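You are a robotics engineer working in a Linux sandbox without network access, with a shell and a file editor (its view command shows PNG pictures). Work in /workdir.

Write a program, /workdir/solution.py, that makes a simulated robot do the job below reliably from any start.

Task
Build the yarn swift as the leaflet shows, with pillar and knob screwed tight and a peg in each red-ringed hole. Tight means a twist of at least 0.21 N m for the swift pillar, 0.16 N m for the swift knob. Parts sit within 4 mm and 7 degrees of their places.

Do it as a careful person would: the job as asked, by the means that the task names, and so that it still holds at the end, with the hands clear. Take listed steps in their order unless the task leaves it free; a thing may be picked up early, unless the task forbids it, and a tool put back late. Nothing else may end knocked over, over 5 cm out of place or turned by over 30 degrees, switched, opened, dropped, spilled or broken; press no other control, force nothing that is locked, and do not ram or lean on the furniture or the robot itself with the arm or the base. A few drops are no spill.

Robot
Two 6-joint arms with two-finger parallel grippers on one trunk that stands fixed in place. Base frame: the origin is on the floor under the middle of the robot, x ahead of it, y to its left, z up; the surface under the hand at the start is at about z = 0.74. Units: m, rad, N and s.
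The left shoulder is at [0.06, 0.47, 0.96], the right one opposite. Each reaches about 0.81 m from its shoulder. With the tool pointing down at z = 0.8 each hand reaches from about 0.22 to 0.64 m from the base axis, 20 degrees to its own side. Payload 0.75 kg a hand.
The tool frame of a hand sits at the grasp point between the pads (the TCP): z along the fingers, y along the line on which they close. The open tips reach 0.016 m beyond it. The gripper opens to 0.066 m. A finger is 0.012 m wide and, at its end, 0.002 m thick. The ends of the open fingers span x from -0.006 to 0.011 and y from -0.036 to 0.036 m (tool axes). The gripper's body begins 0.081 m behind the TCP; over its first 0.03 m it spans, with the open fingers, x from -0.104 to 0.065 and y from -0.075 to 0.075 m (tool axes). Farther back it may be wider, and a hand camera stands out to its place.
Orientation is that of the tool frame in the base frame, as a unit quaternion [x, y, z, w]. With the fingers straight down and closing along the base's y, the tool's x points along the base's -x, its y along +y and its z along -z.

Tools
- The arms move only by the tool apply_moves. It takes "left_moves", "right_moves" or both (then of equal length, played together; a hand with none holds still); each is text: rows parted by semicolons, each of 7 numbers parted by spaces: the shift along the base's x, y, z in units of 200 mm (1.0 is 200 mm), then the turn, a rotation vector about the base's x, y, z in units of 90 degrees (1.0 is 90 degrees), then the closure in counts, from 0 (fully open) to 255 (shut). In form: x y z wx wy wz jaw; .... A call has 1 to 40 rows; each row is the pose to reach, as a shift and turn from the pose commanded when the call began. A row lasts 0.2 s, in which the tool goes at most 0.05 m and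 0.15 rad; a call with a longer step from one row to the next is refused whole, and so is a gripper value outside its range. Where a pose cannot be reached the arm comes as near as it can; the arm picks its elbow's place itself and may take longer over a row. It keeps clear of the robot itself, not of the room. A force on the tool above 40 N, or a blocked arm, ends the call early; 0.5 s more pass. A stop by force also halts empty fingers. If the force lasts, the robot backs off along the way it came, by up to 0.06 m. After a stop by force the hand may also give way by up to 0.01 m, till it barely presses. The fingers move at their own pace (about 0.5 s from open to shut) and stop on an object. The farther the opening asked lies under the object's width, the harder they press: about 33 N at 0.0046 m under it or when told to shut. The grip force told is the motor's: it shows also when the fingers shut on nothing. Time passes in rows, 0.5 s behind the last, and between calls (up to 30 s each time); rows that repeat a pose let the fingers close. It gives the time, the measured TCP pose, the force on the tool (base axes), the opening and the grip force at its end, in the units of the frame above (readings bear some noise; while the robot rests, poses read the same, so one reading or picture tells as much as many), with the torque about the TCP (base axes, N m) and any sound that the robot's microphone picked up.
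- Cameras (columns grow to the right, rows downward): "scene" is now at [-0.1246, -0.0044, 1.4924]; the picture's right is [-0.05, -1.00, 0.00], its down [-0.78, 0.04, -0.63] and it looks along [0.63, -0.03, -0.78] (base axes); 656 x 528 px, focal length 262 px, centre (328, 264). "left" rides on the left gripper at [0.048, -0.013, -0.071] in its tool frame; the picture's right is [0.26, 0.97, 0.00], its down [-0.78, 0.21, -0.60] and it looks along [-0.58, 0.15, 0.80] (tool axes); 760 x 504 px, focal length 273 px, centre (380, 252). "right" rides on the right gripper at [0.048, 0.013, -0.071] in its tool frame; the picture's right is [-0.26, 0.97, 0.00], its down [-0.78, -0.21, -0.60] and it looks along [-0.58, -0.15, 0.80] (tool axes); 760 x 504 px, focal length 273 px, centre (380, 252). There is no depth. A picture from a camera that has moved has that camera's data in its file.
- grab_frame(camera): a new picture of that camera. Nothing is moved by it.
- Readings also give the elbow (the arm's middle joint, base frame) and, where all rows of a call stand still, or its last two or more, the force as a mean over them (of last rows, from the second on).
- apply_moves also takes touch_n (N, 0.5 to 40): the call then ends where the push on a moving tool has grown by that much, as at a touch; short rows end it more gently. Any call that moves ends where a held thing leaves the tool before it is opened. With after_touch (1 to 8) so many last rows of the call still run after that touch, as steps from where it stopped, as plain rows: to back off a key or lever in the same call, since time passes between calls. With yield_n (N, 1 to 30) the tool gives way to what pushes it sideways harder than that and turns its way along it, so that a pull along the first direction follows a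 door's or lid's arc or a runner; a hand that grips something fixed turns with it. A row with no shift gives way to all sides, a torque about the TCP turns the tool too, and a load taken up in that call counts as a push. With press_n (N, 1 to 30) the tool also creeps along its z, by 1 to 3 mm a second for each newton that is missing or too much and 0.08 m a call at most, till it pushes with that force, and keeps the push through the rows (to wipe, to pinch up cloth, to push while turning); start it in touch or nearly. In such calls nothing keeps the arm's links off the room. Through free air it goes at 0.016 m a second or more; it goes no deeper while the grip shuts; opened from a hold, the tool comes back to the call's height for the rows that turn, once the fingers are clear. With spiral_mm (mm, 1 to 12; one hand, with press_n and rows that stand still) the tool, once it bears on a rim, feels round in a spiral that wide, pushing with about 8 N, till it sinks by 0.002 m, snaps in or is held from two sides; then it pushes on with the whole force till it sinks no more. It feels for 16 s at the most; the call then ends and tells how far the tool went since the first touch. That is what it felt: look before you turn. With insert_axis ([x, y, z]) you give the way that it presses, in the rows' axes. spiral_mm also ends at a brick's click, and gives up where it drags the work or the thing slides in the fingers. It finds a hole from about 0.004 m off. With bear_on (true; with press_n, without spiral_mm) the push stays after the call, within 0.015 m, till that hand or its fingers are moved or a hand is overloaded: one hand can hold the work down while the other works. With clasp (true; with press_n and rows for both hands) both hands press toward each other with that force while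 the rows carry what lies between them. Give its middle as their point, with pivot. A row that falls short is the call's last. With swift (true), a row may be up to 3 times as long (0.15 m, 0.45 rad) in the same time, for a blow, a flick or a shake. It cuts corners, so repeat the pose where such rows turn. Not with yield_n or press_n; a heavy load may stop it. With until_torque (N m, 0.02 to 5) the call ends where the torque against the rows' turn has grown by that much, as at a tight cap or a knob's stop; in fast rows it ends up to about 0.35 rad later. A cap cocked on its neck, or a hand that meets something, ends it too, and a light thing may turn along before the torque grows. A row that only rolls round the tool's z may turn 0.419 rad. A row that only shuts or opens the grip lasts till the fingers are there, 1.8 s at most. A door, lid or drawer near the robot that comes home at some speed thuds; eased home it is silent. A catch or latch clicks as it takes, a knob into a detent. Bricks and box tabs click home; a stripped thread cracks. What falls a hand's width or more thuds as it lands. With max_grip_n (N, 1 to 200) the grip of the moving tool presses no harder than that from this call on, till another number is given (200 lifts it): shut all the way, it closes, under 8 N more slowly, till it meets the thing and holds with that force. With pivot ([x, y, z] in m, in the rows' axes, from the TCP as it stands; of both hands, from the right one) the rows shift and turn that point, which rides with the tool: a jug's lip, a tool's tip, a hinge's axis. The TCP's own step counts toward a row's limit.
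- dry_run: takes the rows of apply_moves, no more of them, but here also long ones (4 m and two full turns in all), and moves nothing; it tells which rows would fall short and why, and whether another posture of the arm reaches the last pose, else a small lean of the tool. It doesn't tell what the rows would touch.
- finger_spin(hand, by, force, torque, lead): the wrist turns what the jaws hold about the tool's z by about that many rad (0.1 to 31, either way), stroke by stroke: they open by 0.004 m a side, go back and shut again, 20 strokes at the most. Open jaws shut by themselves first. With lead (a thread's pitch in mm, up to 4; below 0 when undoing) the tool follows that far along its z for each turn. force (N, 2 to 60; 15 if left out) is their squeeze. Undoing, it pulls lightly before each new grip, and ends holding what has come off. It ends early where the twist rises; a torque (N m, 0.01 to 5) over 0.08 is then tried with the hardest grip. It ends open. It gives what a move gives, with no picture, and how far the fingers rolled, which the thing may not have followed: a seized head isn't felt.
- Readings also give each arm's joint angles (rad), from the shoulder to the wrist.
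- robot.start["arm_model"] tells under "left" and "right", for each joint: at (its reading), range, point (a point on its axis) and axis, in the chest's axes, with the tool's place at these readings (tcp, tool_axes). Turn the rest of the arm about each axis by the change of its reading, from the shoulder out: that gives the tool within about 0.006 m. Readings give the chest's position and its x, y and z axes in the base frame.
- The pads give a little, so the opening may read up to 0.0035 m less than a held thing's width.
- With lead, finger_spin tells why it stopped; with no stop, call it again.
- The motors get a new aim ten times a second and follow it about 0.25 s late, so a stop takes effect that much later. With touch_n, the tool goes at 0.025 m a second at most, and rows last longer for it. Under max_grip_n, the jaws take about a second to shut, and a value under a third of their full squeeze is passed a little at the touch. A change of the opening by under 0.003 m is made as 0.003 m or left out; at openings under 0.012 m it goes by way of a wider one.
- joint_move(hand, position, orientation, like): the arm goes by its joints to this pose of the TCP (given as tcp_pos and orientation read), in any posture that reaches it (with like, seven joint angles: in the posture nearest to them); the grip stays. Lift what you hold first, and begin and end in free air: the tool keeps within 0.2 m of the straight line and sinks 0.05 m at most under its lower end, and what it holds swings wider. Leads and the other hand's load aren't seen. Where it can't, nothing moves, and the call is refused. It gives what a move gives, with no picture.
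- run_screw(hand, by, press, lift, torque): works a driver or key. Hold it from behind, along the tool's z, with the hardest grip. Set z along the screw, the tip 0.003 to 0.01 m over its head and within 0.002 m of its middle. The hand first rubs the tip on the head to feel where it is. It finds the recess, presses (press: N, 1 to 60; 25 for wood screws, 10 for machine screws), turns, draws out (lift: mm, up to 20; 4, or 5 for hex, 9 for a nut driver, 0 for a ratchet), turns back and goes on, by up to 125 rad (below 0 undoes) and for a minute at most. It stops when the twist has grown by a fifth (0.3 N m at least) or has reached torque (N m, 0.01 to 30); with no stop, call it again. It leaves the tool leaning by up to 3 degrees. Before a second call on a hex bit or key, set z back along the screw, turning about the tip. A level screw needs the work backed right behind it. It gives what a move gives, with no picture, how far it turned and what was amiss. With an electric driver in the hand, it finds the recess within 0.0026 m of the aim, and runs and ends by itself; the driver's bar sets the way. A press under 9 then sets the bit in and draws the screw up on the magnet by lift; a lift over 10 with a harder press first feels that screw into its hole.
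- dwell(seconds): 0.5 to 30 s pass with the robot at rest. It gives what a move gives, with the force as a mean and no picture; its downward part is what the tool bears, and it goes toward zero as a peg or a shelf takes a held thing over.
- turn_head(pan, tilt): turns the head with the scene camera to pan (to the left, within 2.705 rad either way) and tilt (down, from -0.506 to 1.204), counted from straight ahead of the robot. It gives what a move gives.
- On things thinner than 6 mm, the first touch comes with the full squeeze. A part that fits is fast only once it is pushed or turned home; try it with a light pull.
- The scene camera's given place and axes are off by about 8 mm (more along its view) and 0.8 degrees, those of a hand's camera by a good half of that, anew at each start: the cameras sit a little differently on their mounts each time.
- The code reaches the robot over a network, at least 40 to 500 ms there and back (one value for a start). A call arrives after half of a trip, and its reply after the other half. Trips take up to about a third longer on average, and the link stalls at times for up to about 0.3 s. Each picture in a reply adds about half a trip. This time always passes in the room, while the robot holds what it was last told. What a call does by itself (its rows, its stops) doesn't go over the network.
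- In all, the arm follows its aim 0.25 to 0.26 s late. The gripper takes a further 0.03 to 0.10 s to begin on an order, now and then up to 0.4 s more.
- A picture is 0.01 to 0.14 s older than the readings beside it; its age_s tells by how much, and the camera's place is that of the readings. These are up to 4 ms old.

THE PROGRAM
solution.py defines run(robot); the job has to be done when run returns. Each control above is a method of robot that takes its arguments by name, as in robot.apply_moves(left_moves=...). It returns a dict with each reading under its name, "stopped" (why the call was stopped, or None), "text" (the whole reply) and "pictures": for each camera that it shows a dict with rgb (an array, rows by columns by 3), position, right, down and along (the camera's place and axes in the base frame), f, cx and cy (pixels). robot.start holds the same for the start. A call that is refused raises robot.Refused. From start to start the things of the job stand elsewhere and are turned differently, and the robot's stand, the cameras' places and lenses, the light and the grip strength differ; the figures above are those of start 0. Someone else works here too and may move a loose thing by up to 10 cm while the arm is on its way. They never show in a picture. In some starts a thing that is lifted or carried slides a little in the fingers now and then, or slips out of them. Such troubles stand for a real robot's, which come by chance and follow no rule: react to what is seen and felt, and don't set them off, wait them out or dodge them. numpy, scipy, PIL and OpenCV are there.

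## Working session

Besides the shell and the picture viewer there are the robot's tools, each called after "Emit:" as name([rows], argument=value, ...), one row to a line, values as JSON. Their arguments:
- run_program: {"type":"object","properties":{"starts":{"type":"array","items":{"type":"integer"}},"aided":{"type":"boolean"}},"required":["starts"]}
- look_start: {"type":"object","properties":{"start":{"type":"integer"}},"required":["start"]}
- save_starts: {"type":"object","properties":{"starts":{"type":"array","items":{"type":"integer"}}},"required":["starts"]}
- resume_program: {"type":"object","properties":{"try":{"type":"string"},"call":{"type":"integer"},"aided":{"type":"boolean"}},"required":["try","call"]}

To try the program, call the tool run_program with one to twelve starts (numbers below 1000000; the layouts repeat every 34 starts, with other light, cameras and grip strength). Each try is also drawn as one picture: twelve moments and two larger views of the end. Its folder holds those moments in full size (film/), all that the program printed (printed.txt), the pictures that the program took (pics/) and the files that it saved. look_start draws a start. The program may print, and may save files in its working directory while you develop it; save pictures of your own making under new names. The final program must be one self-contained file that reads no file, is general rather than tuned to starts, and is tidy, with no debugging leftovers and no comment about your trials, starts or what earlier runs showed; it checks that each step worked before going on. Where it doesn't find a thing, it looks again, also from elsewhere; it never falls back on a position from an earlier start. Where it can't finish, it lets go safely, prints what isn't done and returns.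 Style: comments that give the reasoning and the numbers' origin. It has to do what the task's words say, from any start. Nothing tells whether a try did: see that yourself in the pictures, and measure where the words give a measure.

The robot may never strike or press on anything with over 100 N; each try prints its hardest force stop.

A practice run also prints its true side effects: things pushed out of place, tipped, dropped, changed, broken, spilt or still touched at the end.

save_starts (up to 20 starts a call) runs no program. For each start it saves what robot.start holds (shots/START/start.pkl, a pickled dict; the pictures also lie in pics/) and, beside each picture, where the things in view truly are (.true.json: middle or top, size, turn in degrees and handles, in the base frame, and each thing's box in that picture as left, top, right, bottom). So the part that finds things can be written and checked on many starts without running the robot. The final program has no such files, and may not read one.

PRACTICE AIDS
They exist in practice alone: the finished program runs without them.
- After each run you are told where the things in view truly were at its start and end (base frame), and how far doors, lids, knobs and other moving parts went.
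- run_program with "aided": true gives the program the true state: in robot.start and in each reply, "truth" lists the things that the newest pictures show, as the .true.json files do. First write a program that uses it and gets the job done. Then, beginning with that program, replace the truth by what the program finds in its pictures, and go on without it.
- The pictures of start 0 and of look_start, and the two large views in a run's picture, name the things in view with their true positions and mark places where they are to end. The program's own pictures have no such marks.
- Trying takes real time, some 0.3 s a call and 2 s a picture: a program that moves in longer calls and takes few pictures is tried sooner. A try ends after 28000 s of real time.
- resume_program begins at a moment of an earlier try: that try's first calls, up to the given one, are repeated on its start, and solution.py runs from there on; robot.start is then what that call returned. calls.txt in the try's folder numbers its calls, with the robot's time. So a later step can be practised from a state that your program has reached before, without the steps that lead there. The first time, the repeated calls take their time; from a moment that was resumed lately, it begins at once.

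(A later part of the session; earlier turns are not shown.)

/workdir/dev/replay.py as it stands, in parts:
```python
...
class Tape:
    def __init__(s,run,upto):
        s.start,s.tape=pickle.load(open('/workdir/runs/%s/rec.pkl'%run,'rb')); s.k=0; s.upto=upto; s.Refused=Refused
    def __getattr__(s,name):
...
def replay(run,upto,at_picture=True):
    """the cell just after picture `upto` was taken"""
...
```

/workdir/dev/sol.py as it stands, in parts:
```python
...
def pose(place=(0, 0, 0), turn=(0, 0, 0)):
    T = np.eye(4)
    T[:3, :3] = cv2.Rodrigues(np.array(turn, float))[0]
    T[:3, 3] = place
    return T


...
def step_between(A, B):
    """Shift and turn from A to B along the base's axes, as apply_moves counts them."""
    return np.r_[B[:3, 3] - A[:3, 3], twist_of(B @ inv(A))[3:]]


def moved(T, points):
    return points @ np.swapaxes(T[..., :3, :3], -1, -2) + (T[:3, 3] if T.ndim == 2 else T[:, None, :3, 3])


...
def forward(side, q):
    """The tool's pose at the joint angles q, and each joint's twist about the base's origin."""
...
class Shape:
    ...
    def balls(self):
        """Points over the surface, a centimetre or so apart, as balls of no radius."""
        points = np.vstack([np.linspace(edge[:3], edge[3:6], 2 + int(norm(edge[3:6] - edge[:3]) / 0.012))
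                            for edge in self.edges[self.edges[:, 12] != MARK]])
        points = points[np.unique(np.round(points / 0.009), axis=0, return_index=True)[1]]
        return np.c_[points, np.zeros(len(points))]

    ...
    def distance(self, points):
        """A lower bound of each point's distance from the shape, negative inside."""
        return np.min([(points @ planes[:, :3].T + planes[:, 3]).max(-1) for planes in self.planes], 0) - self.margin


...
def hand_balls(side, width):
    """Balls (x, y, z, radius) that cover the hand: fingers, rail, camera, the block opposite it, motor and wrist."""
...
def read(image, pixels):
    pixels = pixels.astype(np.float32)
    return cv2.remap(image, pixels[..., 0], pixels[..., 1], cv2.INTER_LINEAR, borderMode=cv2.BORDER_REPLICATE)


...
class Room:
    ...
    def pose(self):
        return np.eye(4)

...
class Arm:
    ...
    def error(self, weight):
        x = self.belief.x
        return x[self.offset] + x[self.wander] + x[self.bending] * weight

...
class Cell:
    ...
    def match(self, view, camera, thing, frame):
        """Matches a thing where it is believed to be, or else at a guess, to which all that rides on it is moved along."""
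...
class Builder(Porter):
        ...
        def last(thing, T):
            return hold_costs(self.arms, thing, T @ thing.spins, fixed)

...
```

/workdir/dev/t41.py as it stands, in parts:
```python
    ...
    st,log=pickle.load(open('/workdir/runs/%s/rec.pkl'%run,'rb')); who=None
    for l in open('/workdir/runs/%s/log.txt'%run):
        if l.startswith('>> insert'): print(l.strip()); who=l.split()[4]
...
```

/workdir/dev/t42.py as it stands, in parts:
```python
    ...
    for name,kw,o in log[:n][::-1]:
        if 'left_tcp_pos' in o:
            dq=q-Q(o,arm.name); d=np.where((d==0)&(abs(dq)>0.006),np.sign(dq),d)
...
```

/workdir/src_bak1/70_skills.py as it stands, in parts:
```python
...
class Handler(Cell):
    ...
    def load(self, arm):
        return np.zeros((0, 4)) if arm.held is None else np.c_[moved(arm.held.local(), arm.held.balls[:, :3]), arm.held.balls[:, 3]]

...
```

View /workdir/dev/t.png

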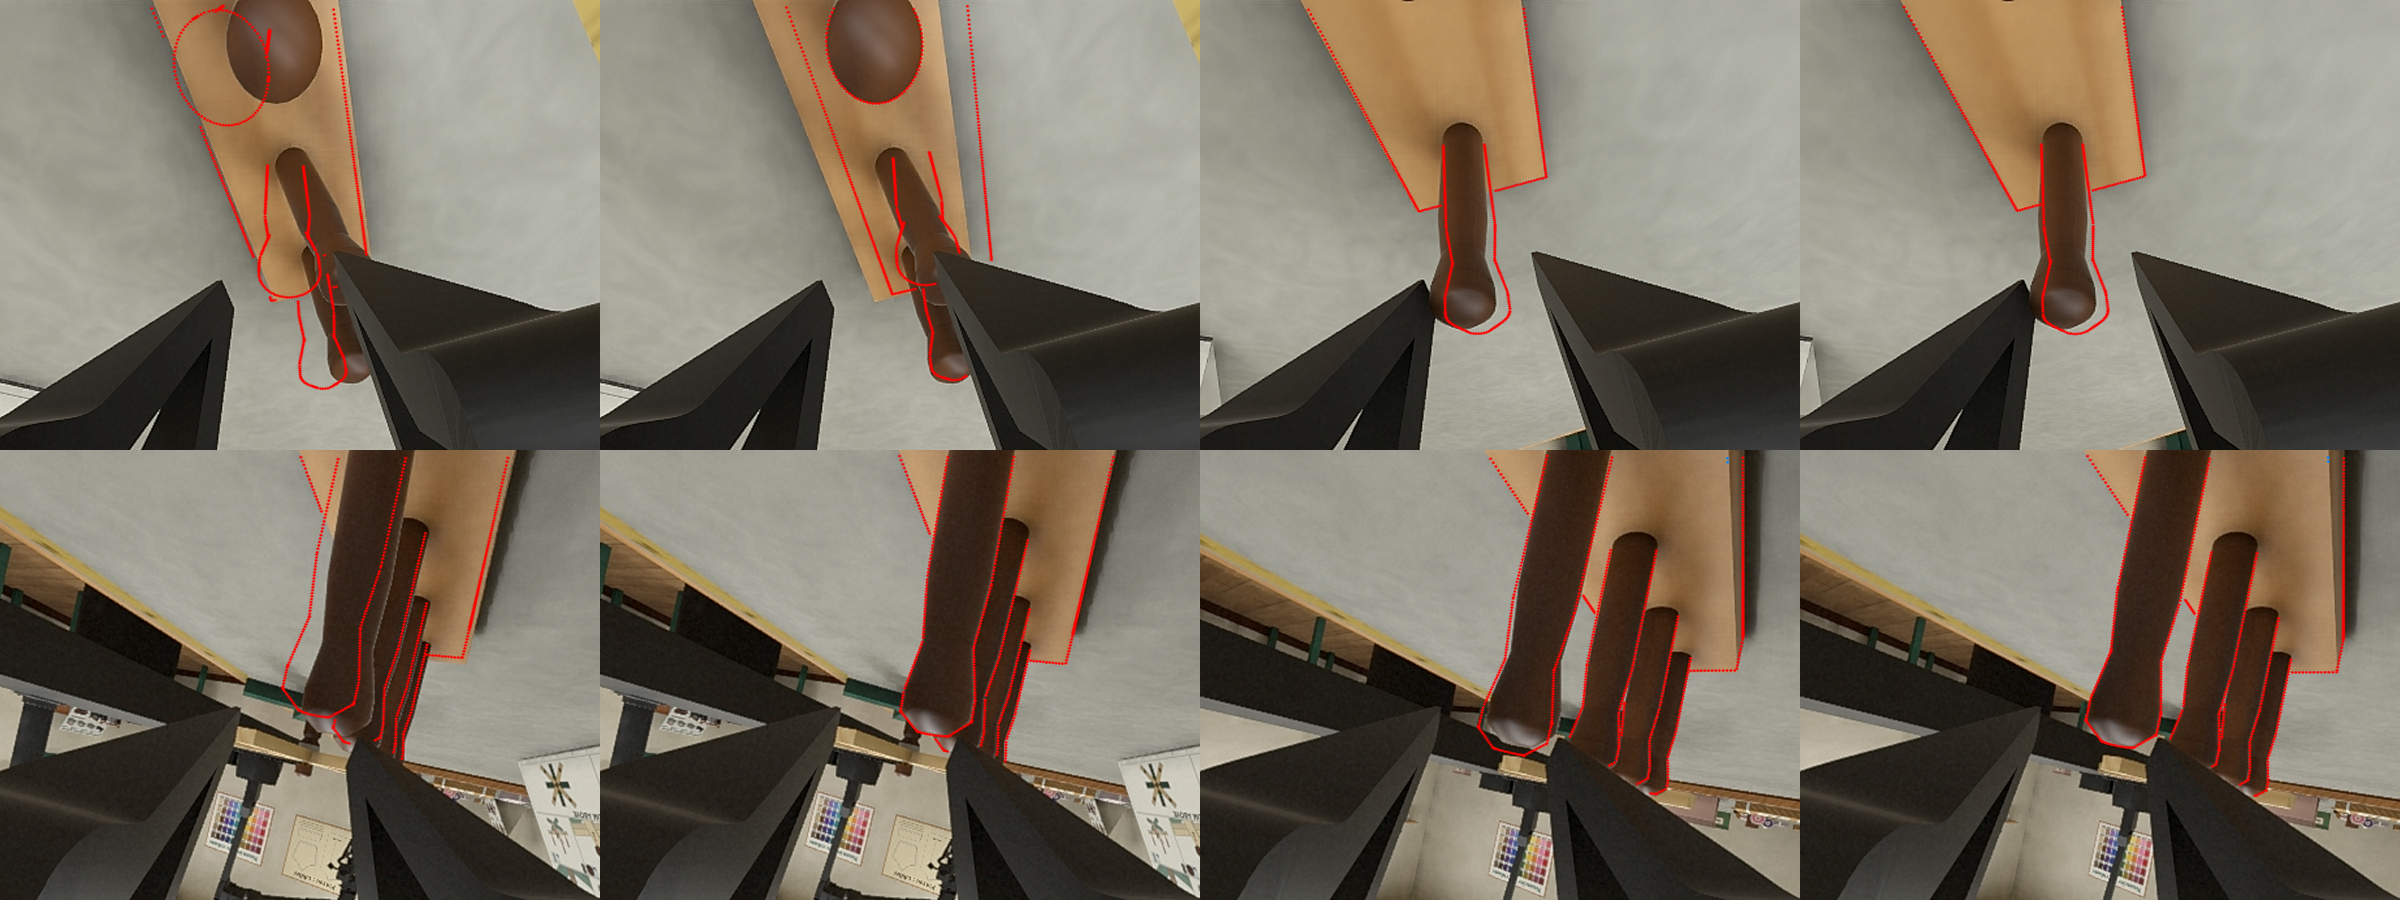

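```bash
cd /workdir/dev; export OMP_NUM_THREADS=1; cat > t45.py <<'EOF'
from replay import *
import re
for run in sys.argv[1:]:
    L=open('/workdir/runs/%s/log.txt'%run).read().split('\n'); st,log=pickle.load(open('/workdir/runs/%s/rec.pkl'%run,'rb'))
    for i,l in enumerate(L):
        m=re.match(r'>> clasp #\d+ t=\d+ (\w+) (.*) grip\(lean (\S+)',l)
        if not m or not L[i+1].startswith('   look'): continue
        n=int(L[i+1].split()[1]); c=replay(run,n); arm=c.last[1].parent; t=[t for t in c.things if t.name==m[2]][0]
        B=hand_balls(arm.side,arm.width); P=moved(arm.pose(),B[:,:3]); gap=(t.shape.distance(moved(inv(t.pose()),P))-B[:,3]).min()
        q=arm.command+arm.error(arm.weight); sag=step_between(forward(arm.side,q)[0],arm.pose())[:3]
        prev=[o for _,_,o in log[:n] if 'left_tcp_pos' in o]; way=np.array(prev[-1][arm.name+'_tcp_pos'])-prev[-2][arm.name+'_tcp_pos']
        top=moved(t.pose(),t.balls[:,:3])[:,2].max()
        print('RES',run[-2:],n,m[1][0],m[2],m[3],'gap %.1f tips over top %.1f'%(gap*1000,(P[B[:,3]==0][:,2].min()-top)*1000),'sag',np.round(sag*1000),'last leg',np.round(way*1000),'FAIL' if L[i+2].startswith('Trouble') else '')
EOF
python3 t45.py 034_start36 034_start54 034_start42 | grep RES | cut -c4-
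```

```text
 36 35 r cross foot 0 gap 31.7 tips over top 31.6 sag [ -4.   1. -13.] last leg [  16. -460.  -87.] 
 36 67 l pillar -115 gap 17.4 tips over top 23.5 sag [-2.  2. -6.] last leg [  3.  -2. -52.] 
 36 86 l pillar 55 gap 25.1 tips over top 32.0 sag [-2. -0. -3.] last leg [   2.    0. -116.] 
 36 108 r pillar 25 gap 7.6 tips over top -19.9 sag [-3. -2. -8.] last leg [  3.   3. -41.] 
 36 230 r bearing ring 20 gap 40.9 tips over top 40.9 sag [ -8.  -3. -12.] last leg [ 151.  507. -215.] 
 36 261 r lower arm 0 gap 46.1 tips over top 46.1 sag [-1. -1. -3.] last leg [  97.  168. -200.] 
 36 294 r upper arm 0 gap 42.4 tips over top 42.4 sag [-7. -1. -6.] last leg [ 118.   94. -206.] 
 36 326 l knob 0 gap 38.5 tips over top 38.3 sag [-0.  1. -3.] last leg [ -14. -392. -207.] 
 36 348 r knob 20 gap 35.8 tips over top 34.1 sag [-3. -2. -7.] last leg [  3.   3. -52.] 
 36 523 r peg 2 10 gap 5.3 tips over top 0.3 sag [ 0. -3. -1.] last leg [-141.  365. -123.] FAIL
 36 540 r peg 2 10 gap 5.4 tips over top 0.4 sag [ 0. -4. -1.] last leg [-140.  364. -122.] FAIL
 36 557 r peg 2 10 gap 3.1 tips over top -10.1 sag [ -6.  -2. -12.] last leg [-147.  366. -133.] FAIL
 36 581 r peg 2 10 gap 3.1 tips over top -10.4 sag [ -7.  -3. -12.] last leg [-147.  364. -132.] 
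 36 610 r peg 3 10 gap 4.2 tips over top -9.9 sag [ -3.  -6. -11.] last leg [  51.  289. -138.] 
 36 640 r peg 4 25 gap 2.3 tips over top -5.3 sag [-1. -1. -6.] last leg [  2.   2. -16.] 
 36 669 r peg 1 25 gap 3.8 tips over top -13.8 sag [ -5.  -3. -14.] last leg [-103.  273. -189.] FAIL
 36 684 r peg 1 25 gap 3.6 tips over top -14.4 sag [ -6.  -4. -15.] last leg [  26.   40. -140.] 
 36 719 r peg 4 25 gap 2.4 tips over top -10.4 sag [ -5.  -4. -11.] last leg [ 41.  27. -60.] 
 54 40 r knob 0 gap 33.1 tips over top 31.8 sag [-5. -6. -9.] last leg [-146.  295. -125.] 
 54 60 l studded foot 0 gap 26.1 tips over top 26.0 sag [-5.  6. -7.] last leg [-104. -252. -112.] 
 54 80 r cross foot 0 gap 42.6 tips over top 42.6 sag [-1. -2. -2.] last leg [  77.  136. -204.] 
 54 113 r pillar -132 gap 20.4 tips over top 26.2 sag [-2. -4. -9.] last leg [  2.   1. -54.] 
 54 135 r pillar 55 gap 23.0 tips over top 29.3 sag [-2.  2. -6.] last leg [  3.  -1. -45.] 
 54 256 l bearing ring 20 gap 39.2 tips over top 39.2 sag [ -7.   2. -14.] last leg [ 281. -398. -219.] 
 54 299 r lower arm 0 gap 39.0 tips over top 38.9 sag [ -7.  -3. -10.] last leg [ 135.  415. -212.] 
 54 330 r upper arm 0 gap 41.7 tips over top 41.5 sag [-7. -2. -7.] last leg [ 139.  229. -209.] 
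 54 361 r knob 0 gap 39.2 tips over top 39.2 sag [ 1. -2. -2.] last leg [ -66.  359. -205.] 
 54 534 l peg 4 55 gap 6.7 tips over top 2.5 sag [-3. -1.  2.] last leg [ 49. -14. -72.] FAIL
 54 546 l peg 4 55 gap 5.9 tips over top 1.5 sag [-2. -0.  1.] last leg [ 51. -10. -74.] 
 54 561 l peg 4 40 gap 2.3 tips over top -6.6 sag [-5.  3. -7.] last leg [ 47.  -6. -74.] FAIL
 54 595 l peg 4 55 gap 5.2 tips over top -2.8 sag [-3.  1. -3.] last leg [ 49.  -9. -73.] FAIL
 54 607 l peg 4 55 gap 2.9 tips over top -7.2 sag [-4.  2. -8.] last leg [ 49.  -7. -77.] FAIL
 54 619 l peg 4 55 gap 3.1 tips over top -7.6 sag [-4.  2. -8.] last leg [ 48.  -8. -78.] FAIL
 54 631 l peg 4 55 gap 2.9 tips over top -7.4 sag [-4.  2. -8.] last leg [ 48.  -7. -77.] FAIL
 54 665 l peg 4 55 gap 5.6 tips over top -2.4 sag [-3.  0. -3.] last leg [ 48.  -9. -73.] FAIL
 42 34 l studded foot 0 gap 26.1 tips over top 24.0 sag [ -4.   6. -10.] last leg [ 165. -202.  -86.] 
 42 53 r cross foot 0 gap 43.3 tips over top 43.3 sag [-1. -2. -2.] last leg [  48.  201. -204.] 
 42 84 l pillar 55 gap 24.1 tips over top 34.1 sag [-0.  3. -1.] last leg [ -10. -243. -203.] 
 42 198 l bearing ring 0 gap 52.4 tips over top 52.4 sag [ 1.  1. -0.] last leg [ -92. -228. -206.] 
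 42 228 l lower arm 40 gap 29.3 tips over top 29.2 sag [ -8.   4. -16.] last leg [ 176. -602. -213.] FAIL
 42 239 r lower arm 0 gap 32.0 tips over top 31.9 sag [ -7.  -2. -13.] last leg [ 31.   8. -84.] 
 42 295 r upper arm 0 gap 40.2 tips over top 40.1 sag [-7. -3. -9.] last leg [ 135.  333. -208.] 
 42 327 l knob 0 gap 39.0 tips over top 39.0 sag [-1.  2. -2.] last leg [  70.  -70. -206.] 
 42 484 l upper arm 0 gap 41.1 tips over top 40.7 sag [-6.  2. -8.] last leg [ 27.  60. -88.] 
 42 498 l peg 4 40 gap 3.1 tips over top -7.4 sag [-2.  0. -7.] last leg [  3.  -2. -14.] 
 42 524 l peg 1 25 gap 3.1 tips over top -3.7 sag [-2. -1. -4.] last leg [ -1.   0. -64.] 
 42 554 l peg 2 25 gap 3.6 tips over top -4.4 sag [-2.  1. -5.] last leg [  0.  -0. -18.] 
 42 716 l peg 3 25 gap 3.1 tips over top -11.3 sag [ -8.   2. -12.] last leg [ 242. -260. -169.] 
```

```bash
cd /workdir && ls && wc -l src/* && cat solution.py && ls runs | tail -20
```

```text
dev
pics
runs
shots
solution.py
src
src_bak1
start0
  141 src/10_geometry.py
  171 src/20_shapes.py
  391 src/30_vision.py
  193 src/40_arm.py
  107 src/45_parts.py
  146 src/50_cell.py
  141 src/60_plan.py
   93 src/65_find.py
   71 src/70_skills.py
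  133 src/75_fit.py
  242 src/80_build.py
 1829 total
import sys; sys.path.insert(0,'/workdir/dev')
from ex import *
def run(robot): whole(robot)
030_start10
030_start11
030_start2
030_start3
030_start4
030_start5
030_start6
030_start7
030_start8
030_start9
031_start6
032_start6
033_start0
033_start2
033_start4
033_start6
034_start36
034_start40
034_start42
034_start54
```

```bash
cd /workdir && cat src/00* src/10* src/20* 2>/dev/null
```

```text
import functools
import itertools
from dataclasses import dataclass

import cv2
import numpy as np
from scipy.spatial import ConvexHull
from scipy.spatial.transform import Rotation

MM, DEG = 1e-3, np.pi / 180
X, Y, Z = np.eye(3)
TABLE = 0.74  # height of the table top, from the task
inv, norm = np.linalg.inv, np.linalg.norm


class Trouble(Exception):
    """A step did not come off; the text says what was seen."""


# ---------------------------------------------------------------- poses
# A pose is a 4 x 4 matrix; a twist is a small shift followed by a rotation vector.

def pose(place=(0, 0, 0), turn=(0, 0, 0)):
    T = np.eye(4)
    T[:3, :3] = cv2.Rodrigues(np.array(turn, float))[0]
    T[:3, 3] = place
    return T


def turned(axis, angle):
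    return pose(turn=axis * angle)


def raised(T, height):
    return pose(Z * height) @ T


def nudge(twist):
    return pose(twist[:3], twist[3:])


def twist_of(T):
    return np.r_[T[:3, 3], Rotation.from_matrix(T[:3, :3]).as_rotvec()]


def step_between(A, B):
    """Shift and turn from A to B along the base's axes, as apply_moves counts them."""
    return np.r_[B[:3, 3] - A[:3, 3], twist_of(B @ inv(A))[3:]]


def moved(T, points):
    return points @ np.swapaxes(T[..., :3, :3], -1, -2) + (T[:3, 3] if T.ndim == 2 else T[:, None, :3, 3])


def adjoint(T):
    """Takes a twist in T's own axes to one about the origin of the axes that T is given in."""
    A = np.zeros((6, 6))
    A[:3, :3] = A[3:, 3:] = T[:3, :3]
    A[:3, 3:] = np.cross(T[:3, 3], T[:3, :3].T).T
    return A


def unit(v):
    return v / (norm(v, axis=-1, keepdims=True) + 1e-12)


def ramp(value, zero, one):
    return np.clip((value - zero) / (one - zero), 0, 1)


def spread(shift, turn):
    """Six standard deviations from millimetres and degrees, one for all axes or one for each."""
    return np.r_[np.ones(3) * shift * MM, np.ones(3) * turn * DEG]


def heading(direction):
    return np.arctan2(direction[1], direction[0])


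def wrapped(angle, period=2 * np.pi):
    return (angle + period / 2) % period - period / 2


# ---------------------------------------------------------------- the arms' geometry
# Lengths and ranges are those of robot.start["arm_model"]. Six of the seven listed joints move:
# base, shoulder, elbow, forearm roll, wrist pitch and tool roll. The right arm's side is +1.

UPPER_ARM, FOREARM, HAND_LENGTH, CRANK = 0.3058, 0.300, 0.200, 0.1965


def shoulder(side):
    return np.array([0.06, -0.47 * side, 0.96])


def forward(side, q):
    """The tool's pose at the joint angles q, and each joint's twist about the base's origin."""
    T, twists = pose(shoulder(side)), []
    for axis, angle, length in ((side * Z, q[0], 0), (Y, q[1] + CRANK, UPPER_ARM), (Y, q[2] - CRANK, FOREARM),
                                (side * Z, q[3], 0), (Y, q[4], HAND_LENGTH), (side * Z, q[5], 0)):
        twists.append(np.r_[T[:3, 3], T[:3, :3] @ axis])
        T = T @ turned(axis, angle) @ pose(Z * length)
    points, axes = np.split(np.array(twists), 2, axis=1)
    return T, np.c_[np.cross(points, axes), axes].T


def linkage(side, q):
    """The tool's poses and the elbow's places for a stack of joint angles."""
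    upper, fore = (Rotation.from_euler("ZY", np.c_[side * q[:, 0], pitch]) for pitch in (q[:, 1] + CRANK, q[:, 1] + q[:, 2]))
    hand = fore * Rotation.from_euler("ZYZ", q[:, 3:] * [side, 1, side])
    elbow = shoulder(side) + upper.apply(UPPER_ARM * Z)
    T = np.tile(np.eye(4), (len(q), 1, 1))
    T[:, :3, :3], T[:, :3, 3] = hand.as_matrix(), elbow + fore.apply(FOREARM * Z) + hand.apply(HAND_LENGTH * Z)
    return T, elbow


def backward(side, T):
    """Both sets of joint angles, wrist up and wrist down, for a stack of tool poses.

    Out of reach, the elbow comes out straight."""
    wrist = T[:, :3, 3] - HAND_LENGTH * T[:, :3, 2] - shoulder(side)
    span = norm(wrist, axis=1)
    bend = np.arccos(np.clip((span ** 2 - UPPER_ARM ** 2 - FOREARM ** 2) / (2 * UPPER_ARM * FOREARM), -1, 1))
    lean = np.arccos(wrist[:, 2] / span) - np.arctan2(FOREARM * np.sin(bend), UPPER_ARM + FOREARM * np.cos(bend))
    yaw = np.arctan2(wrist[:, 1], wrist[:, 0])
    R = np.swapaxes(Rotation.from_euler("ZY", np.c_[yaw, lean + bend]).as_matrix(), 1, 2) @ T[:, :3, :3]
    return np.array([np.c_[side * yaw, lean - CRANK, bend + CRANK, side * np.arctan2(flip * R[:, 1, 2], flip * R[:, 0, 2]),
                           flip * np.arccos(np.clip(R[:, 2, 2], -1, 1)),
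                           side * np.arctan2(flip * R[:, 2, 1], -flip * R[:, 2, 0])] for flip in (1, -1)])


def near_angles(side, T, like):
    """The joint angles for each of the poses that are nearest to `like`, without a turn of the roll joints."""
    apart = wrapped(backward(side, T) - like)
    return like + apart[abs(apart).sum(2).argmin(0), np.arange(len(T))]


def tool_pose(place, yaw=0.0, lean=0.0):
    """Fingers down, leaning toward `yaw` by `lean`; the hand's camera is on the side away from `yaw`."""
    return pose(place, Z * yaw) @ turned(Y, np.pi - lean)


# ---------------------------------------------------------------- shapes
# Sizes are in millimetres, measured in close pictures of the parts and of the fingers.

GREEN, PALE, BROWN, BRASS, WHITE, ORANGE, BLACK = range(7)
SMOOTH, CREASE, MARK = range(3)


def circle(radius, centre, count=32):
    angles = np.arange(count) * 2 * np.pi / count
    radius *= 1 + (np.pi / count) ** 2 / 3  # so that the polygon's mean radius is the one asked for
    return np.c_[radius * np.cos(angles), radius * np.sin(angles), 0 * angles] + centre


def rectangle(x0, x1, y0, y1, z):
    return np.array([(x0, y0, z), (x1, y0, z), (x1, y1, z), (x0, y1, z)], float)


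class Shape:
    """Edges to be matched with pictures, and convex solids that hide things and may be bumped into."""

    def __init__(self, paint, margin=0.0):
        self.paint, self.margin = paint, margin
        self.edges = np.zeros((0, 14))  # both ends, both faces' normals, kind, paint
        self.corners, self.planes, self.paints = [], [], []

    def add_edges(self, a, b, left, right, kind=None, paint=None):
        a, b, left, right = (v.reshape(-1, 3) for v in np.broadcast_arrays(a, b, left, right))
        kinds = np.where(np.sum(left * right, 1) < 0.5, CREASE, SMOOTH) if kind is None else np.full(len(a), kind)
        rows = np.c_[a * MM, b * MM, left, right, kinds, np.full(len(a), self.paint if paint is None else paint)]
        convex = np.sum(np.cross(left, right) * (b - a), 1) > 1e-9
        self.edges = np.vstack([self.edges, rows[convex | (kinds == MARK)]])
        return self

    def loft(self, rings, paint=None):
        """A closed surface through rings of points, each counter-clockwise about the way to the next."""
        rings = np.array(rings, float)
        ahead = np.roll(rings, -1, 1)
        sides = unit(np.cross(ahead[1:] - rings[:-1], rings[1:] - ahead[:-1]))
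        cap = np.broadcast_to(unit(np.cross(rings[0], ahead[0]).sum(0)), sides[:1].shape)
        faces = np.concatenate([-cap, sides, cap])
        self.add_edges(rings[:-1], rings[1:], np.roll(sides, 1, 1), sides, paint=paint)
        return self.add_edges(rings, ahead, faces[1:], faces[:-1], paint=paint)

    def solid(self, *rings, paint=None):
        self.paints.append(self.paint if paint is None else paint)
        self.corners.append(np.vstack(rings) * MM)
        self.planes.append(np.unique(ConvexHull(self.corners[-1]).equations.round(7), axis=0))
        points = np.vstack(self.corners)
        self.centre = (points.min(0) + points.max(0)) / 2
        self.radius = norm(points - self.centre, axis=1).max()
        return self

    def box(self, x0, x1, y0, y1, z0, z1):
        return self.solid(rectangle(x0, x1, y0, y1, z0), rectangle(x0, x1, y0, y1, z1))

    def lathe(self, profile, paint=None):
        """A turned part from its (radius, height) outline."""
        for piece in zip(profile, profile[1:]):
            if piece[1][1] > piece[0][1]:
                self.solid(*(circle(r * 0.985, Z * z, 12) for r, z in piece), paint=paint)
        return self.loft([circle(r, Z * z) for r, z in profile], paint)

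    def joined(self, other, T):
        """A new shape of this one and the other, which has the pose T in its axes."""
        both = Shape(self.paint)
        placed = np.c_[moved(T, other.edges[:, :3]), moved(T, other.edges[:, 3:6]), other.edges[:, 6:9] @ T[:3, :3].T,
                       other.edges[:, 9:12] @ T[:3, :3].T, other.edges[:, 12:]]
        both.edges = np.vstack([self.edges, placed])
        both.planes = self.planes + [planes @ inv(T) for planes in other.planes]
        return both

    def mark(self, radius, centre, normal=Z):
        ring = circle(radius, centre, 20)[::int(normal[2])]
        return self.add_edges(ring, np.roll(ring, -1, 0), normal, normal, MARK)

    def hides(self, points, eye, margin):
        """Which points the solids, grown by the margin, hide from the eye; all in the shape's own axes."""
        hidden = np.zeros(len(points), bool)
        for planes in self.planes:
            height = points @ planes[:, :3].T + planes[:, 3] - margin
            rate = (eye - points) @ planes[:, :3].T + 1e-15
            crossing = -height / rate
            hidden |= np.where(rate > 0, crossing, 1).min(1) > np.where(rate < 0, crossing, 0).max(1)
        return hidden

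    def balls(self):
        """Points over the surface, a centimetre or so apart, as balls of no radius."""
        points = np.vstack([np.linspace(edge[:3], edge[3:6], 2 + int(norm(edge[3:6] - edge[:3]) / 0.012))
                            for edge in self.edges[self.edges[:, 12] != MARK]])
        points = points[np.unique(np.round(points / 0.009), axis=0, return_index=True)[1]]
        return np.c_[points, np.zeros(len(points))]

    def samples(self, random, count=150):
        """Points spread through the solids, and the paint of each."""
        sizes = np.array([norm(np.ptp(corners, axis=0)) for corners in self.corners])
        chosen = np.searchsorted(np.cumsum(sizes), (np.arange(count) + 0.5) / count * sizes.sum())
        points = [random.dirichlet(np.full(len(self.corners[k]), 2 / len(self.corners[k]))) @ self.corners[k] for k in chosen]
        return np.array(points), np.array(self.paints)[chosen]

    def distance(self, points):
        """A lower bound of each point's distance from the shape, negative inside."""
        return np.min([(points @ planes[:, :3].T + planes[:, 3]).max(-1) for planes in self.planes], 0) - self.margin


def notched_bar(paint, length, width, height, notch_up, play, chamfer):
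    end, wall = length / 2, width / 2 + play
    half = [(end, 0), (end, height), (wall + chamfer, height), (wall, height - chamfer), (wall, height / 2)]
    outline = half + [(-x, z) for x, z in half[::-1]]
    if not notch_up:
        outline = [(x, height - z) for x, z in outline[::-1]]
    bar = Shape(paint).loft([[(x, y, z) for x, z in outline] for y in (width / 2, -width / 2)])
    floor = 0 if notch_up else height / 2
    bar.box(-end, end, -width / 2, width / 2, floor, floor + height / 2)
    for x0, x1 in ((-end, -wall - chamfer / 2), (wall + chamfer / 2, end)):
        bar.box(x0, x1, -width / 2, width / 2, 0, height)
    return bar


def swift_arm(notch_up):
    arm = notched_bar(PALE, 320, 30, 18, notch_up, 0.4, 1.5).mark(4.4, (0, 0, 9 if notch_up else 18))
    for sign in (-1, 1):
        for radius, x in ((5.1, 85), (5.1, 114), (5.1, 143), (11.3, 114)):
            arm.mark(radius, (sign * x, 0, 18))
    return arm


# A finger's sections (x from, x to, inner y, outer y, z) in the tool's axes, with y counted from its pad.
FINGER = np.array([(-1.6, 8.4, 0, 1.55, 14.7), (-12, 14.5, 2.8, 14.7, -15.3), (-20.7, 19.6, 5.2, 25.6, -40.3),
                   (-28, 32, 4, 26, -53), (-28, 32, 4, 26, -62), (-22, 29, 4, 26, -78)])


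def finger_rings(sections, sign, width):
    return [rectangle(x0, x1, *sorted(sign * (y + width / MM / 2) for y in (y0, y1)), z) for x0, x1, y0, y1, z in sections]


def fingers_shape(width):
    """Both fingers at this opening. Only the straight edges of the tips are matched with pictures."""
    fingers = Shape(BLACK)
    for sign in (-1, 1):
        rings = finger_rings(FINGER, sign, width)
        fingers.loft(rings[1::-1]).solid(*rings[:3]).solid(*rings[2:])
    fingers.edges = fingers.edges[fingers.edges[:, 5] > 0]
    fingers.edges[:, 12] = SMOOTH
    return fingers


@functools.lru_cache(maxsize=200)
def hand_balls(side, width):
    """Balls (x, y, z, radius) that cover the hand: fingers, rail, camera, the block opposite it, motor and wrist."""
    heights = (14.7, 7, -2, -12, -22, -32, -43, -55, -67)
    sections = np.array([np.interp(-np.array(heights), -FINGER[:, 4], column) for column in FINGER.T]).T
    rings = np.array([finger_rings(sections, sign, width) for sign in (-1, 1)])
    points = np.concatenate([rings, (rings + np.roll(rings, 1, 2))[:, :, 1::2] / 2], 2).reshape(-1, 3)
    body = ([(x, y, -88, 14) for x in (-10, 10) for y in range(-64, 65, 16)]
            + [(54, 13 * side, -83, 15), (35, 10 * side, -87, 8), (-55, 0, -122, 22), (-8, 0, -115, 38)]
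            + [(x, y, -118, 24) for x in (-98, -78) for y in (-10, 10)] + [(0, 0, z, 45) for z in (-160, -200)])
    return np.vstack([np.c_[points, 0 * points[:, 0]], body]) * MM


STUDDED_FOOT = notched_bar(GREEN, 240, 36, 22, True, 0.5, 2).lathe([(3, 11), (3, 33), (2, 34)], BRASS)
CROSS_FOOT = notched_bar(GREEN, 240, 36, 22, False, 0.5, 2).mark(3.8, (0, 0, 22))
LOWER_BAR, UPPER_BAR = swift_arm(True), swift_arm(False)
PILLAR = (Shape(BROWN).lathe([(15, 0), (15, 34), (11, 40), (16, 45.8), (16, 50)])
          .lathe([(4, 50), (4, 77.4), (2.9, 78.4), (2.9, 87.5), (2, 89.3)], BRASS))
RING = Shape(WHITE).lathe([(17, 0), (17, 9)]).mark(4.3, (0, 0, 9))
KNOB = Shape(BROWN).lathe([(8.5, 0), (8.5, 4)], BRASS).lathe([(14, 4), (14, 18.6), (7.4, 24)])
PEG = Shape(BROWN).lathe([(3.8, 0), (4.8, 1.2), (4.8, 15.8), (8, 15.8), (8, 61), (6.4, 76.5), (9, 89.6), (9, 94.8), (4.2, 99)])
BLOCK = Shape(ORANGE).loft([rectangle(-100, 100, -30, 30, z) for z in (0, 20)]).box(-100, 100, -30, 30, 0, 20)
# The leaflet is an A3 card that leans back. Only the head keeps track of it, so the hands stay a little farther off.
CARD = np.array([[(x, 0, 0), (x, 1, 0), (x, 147, 265), (x, 146, 265)] for x in (-210, 210)])
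LEAFLET = Shape(WHITE, margin=0.01).loft(CARD).solid(*CARD)
```

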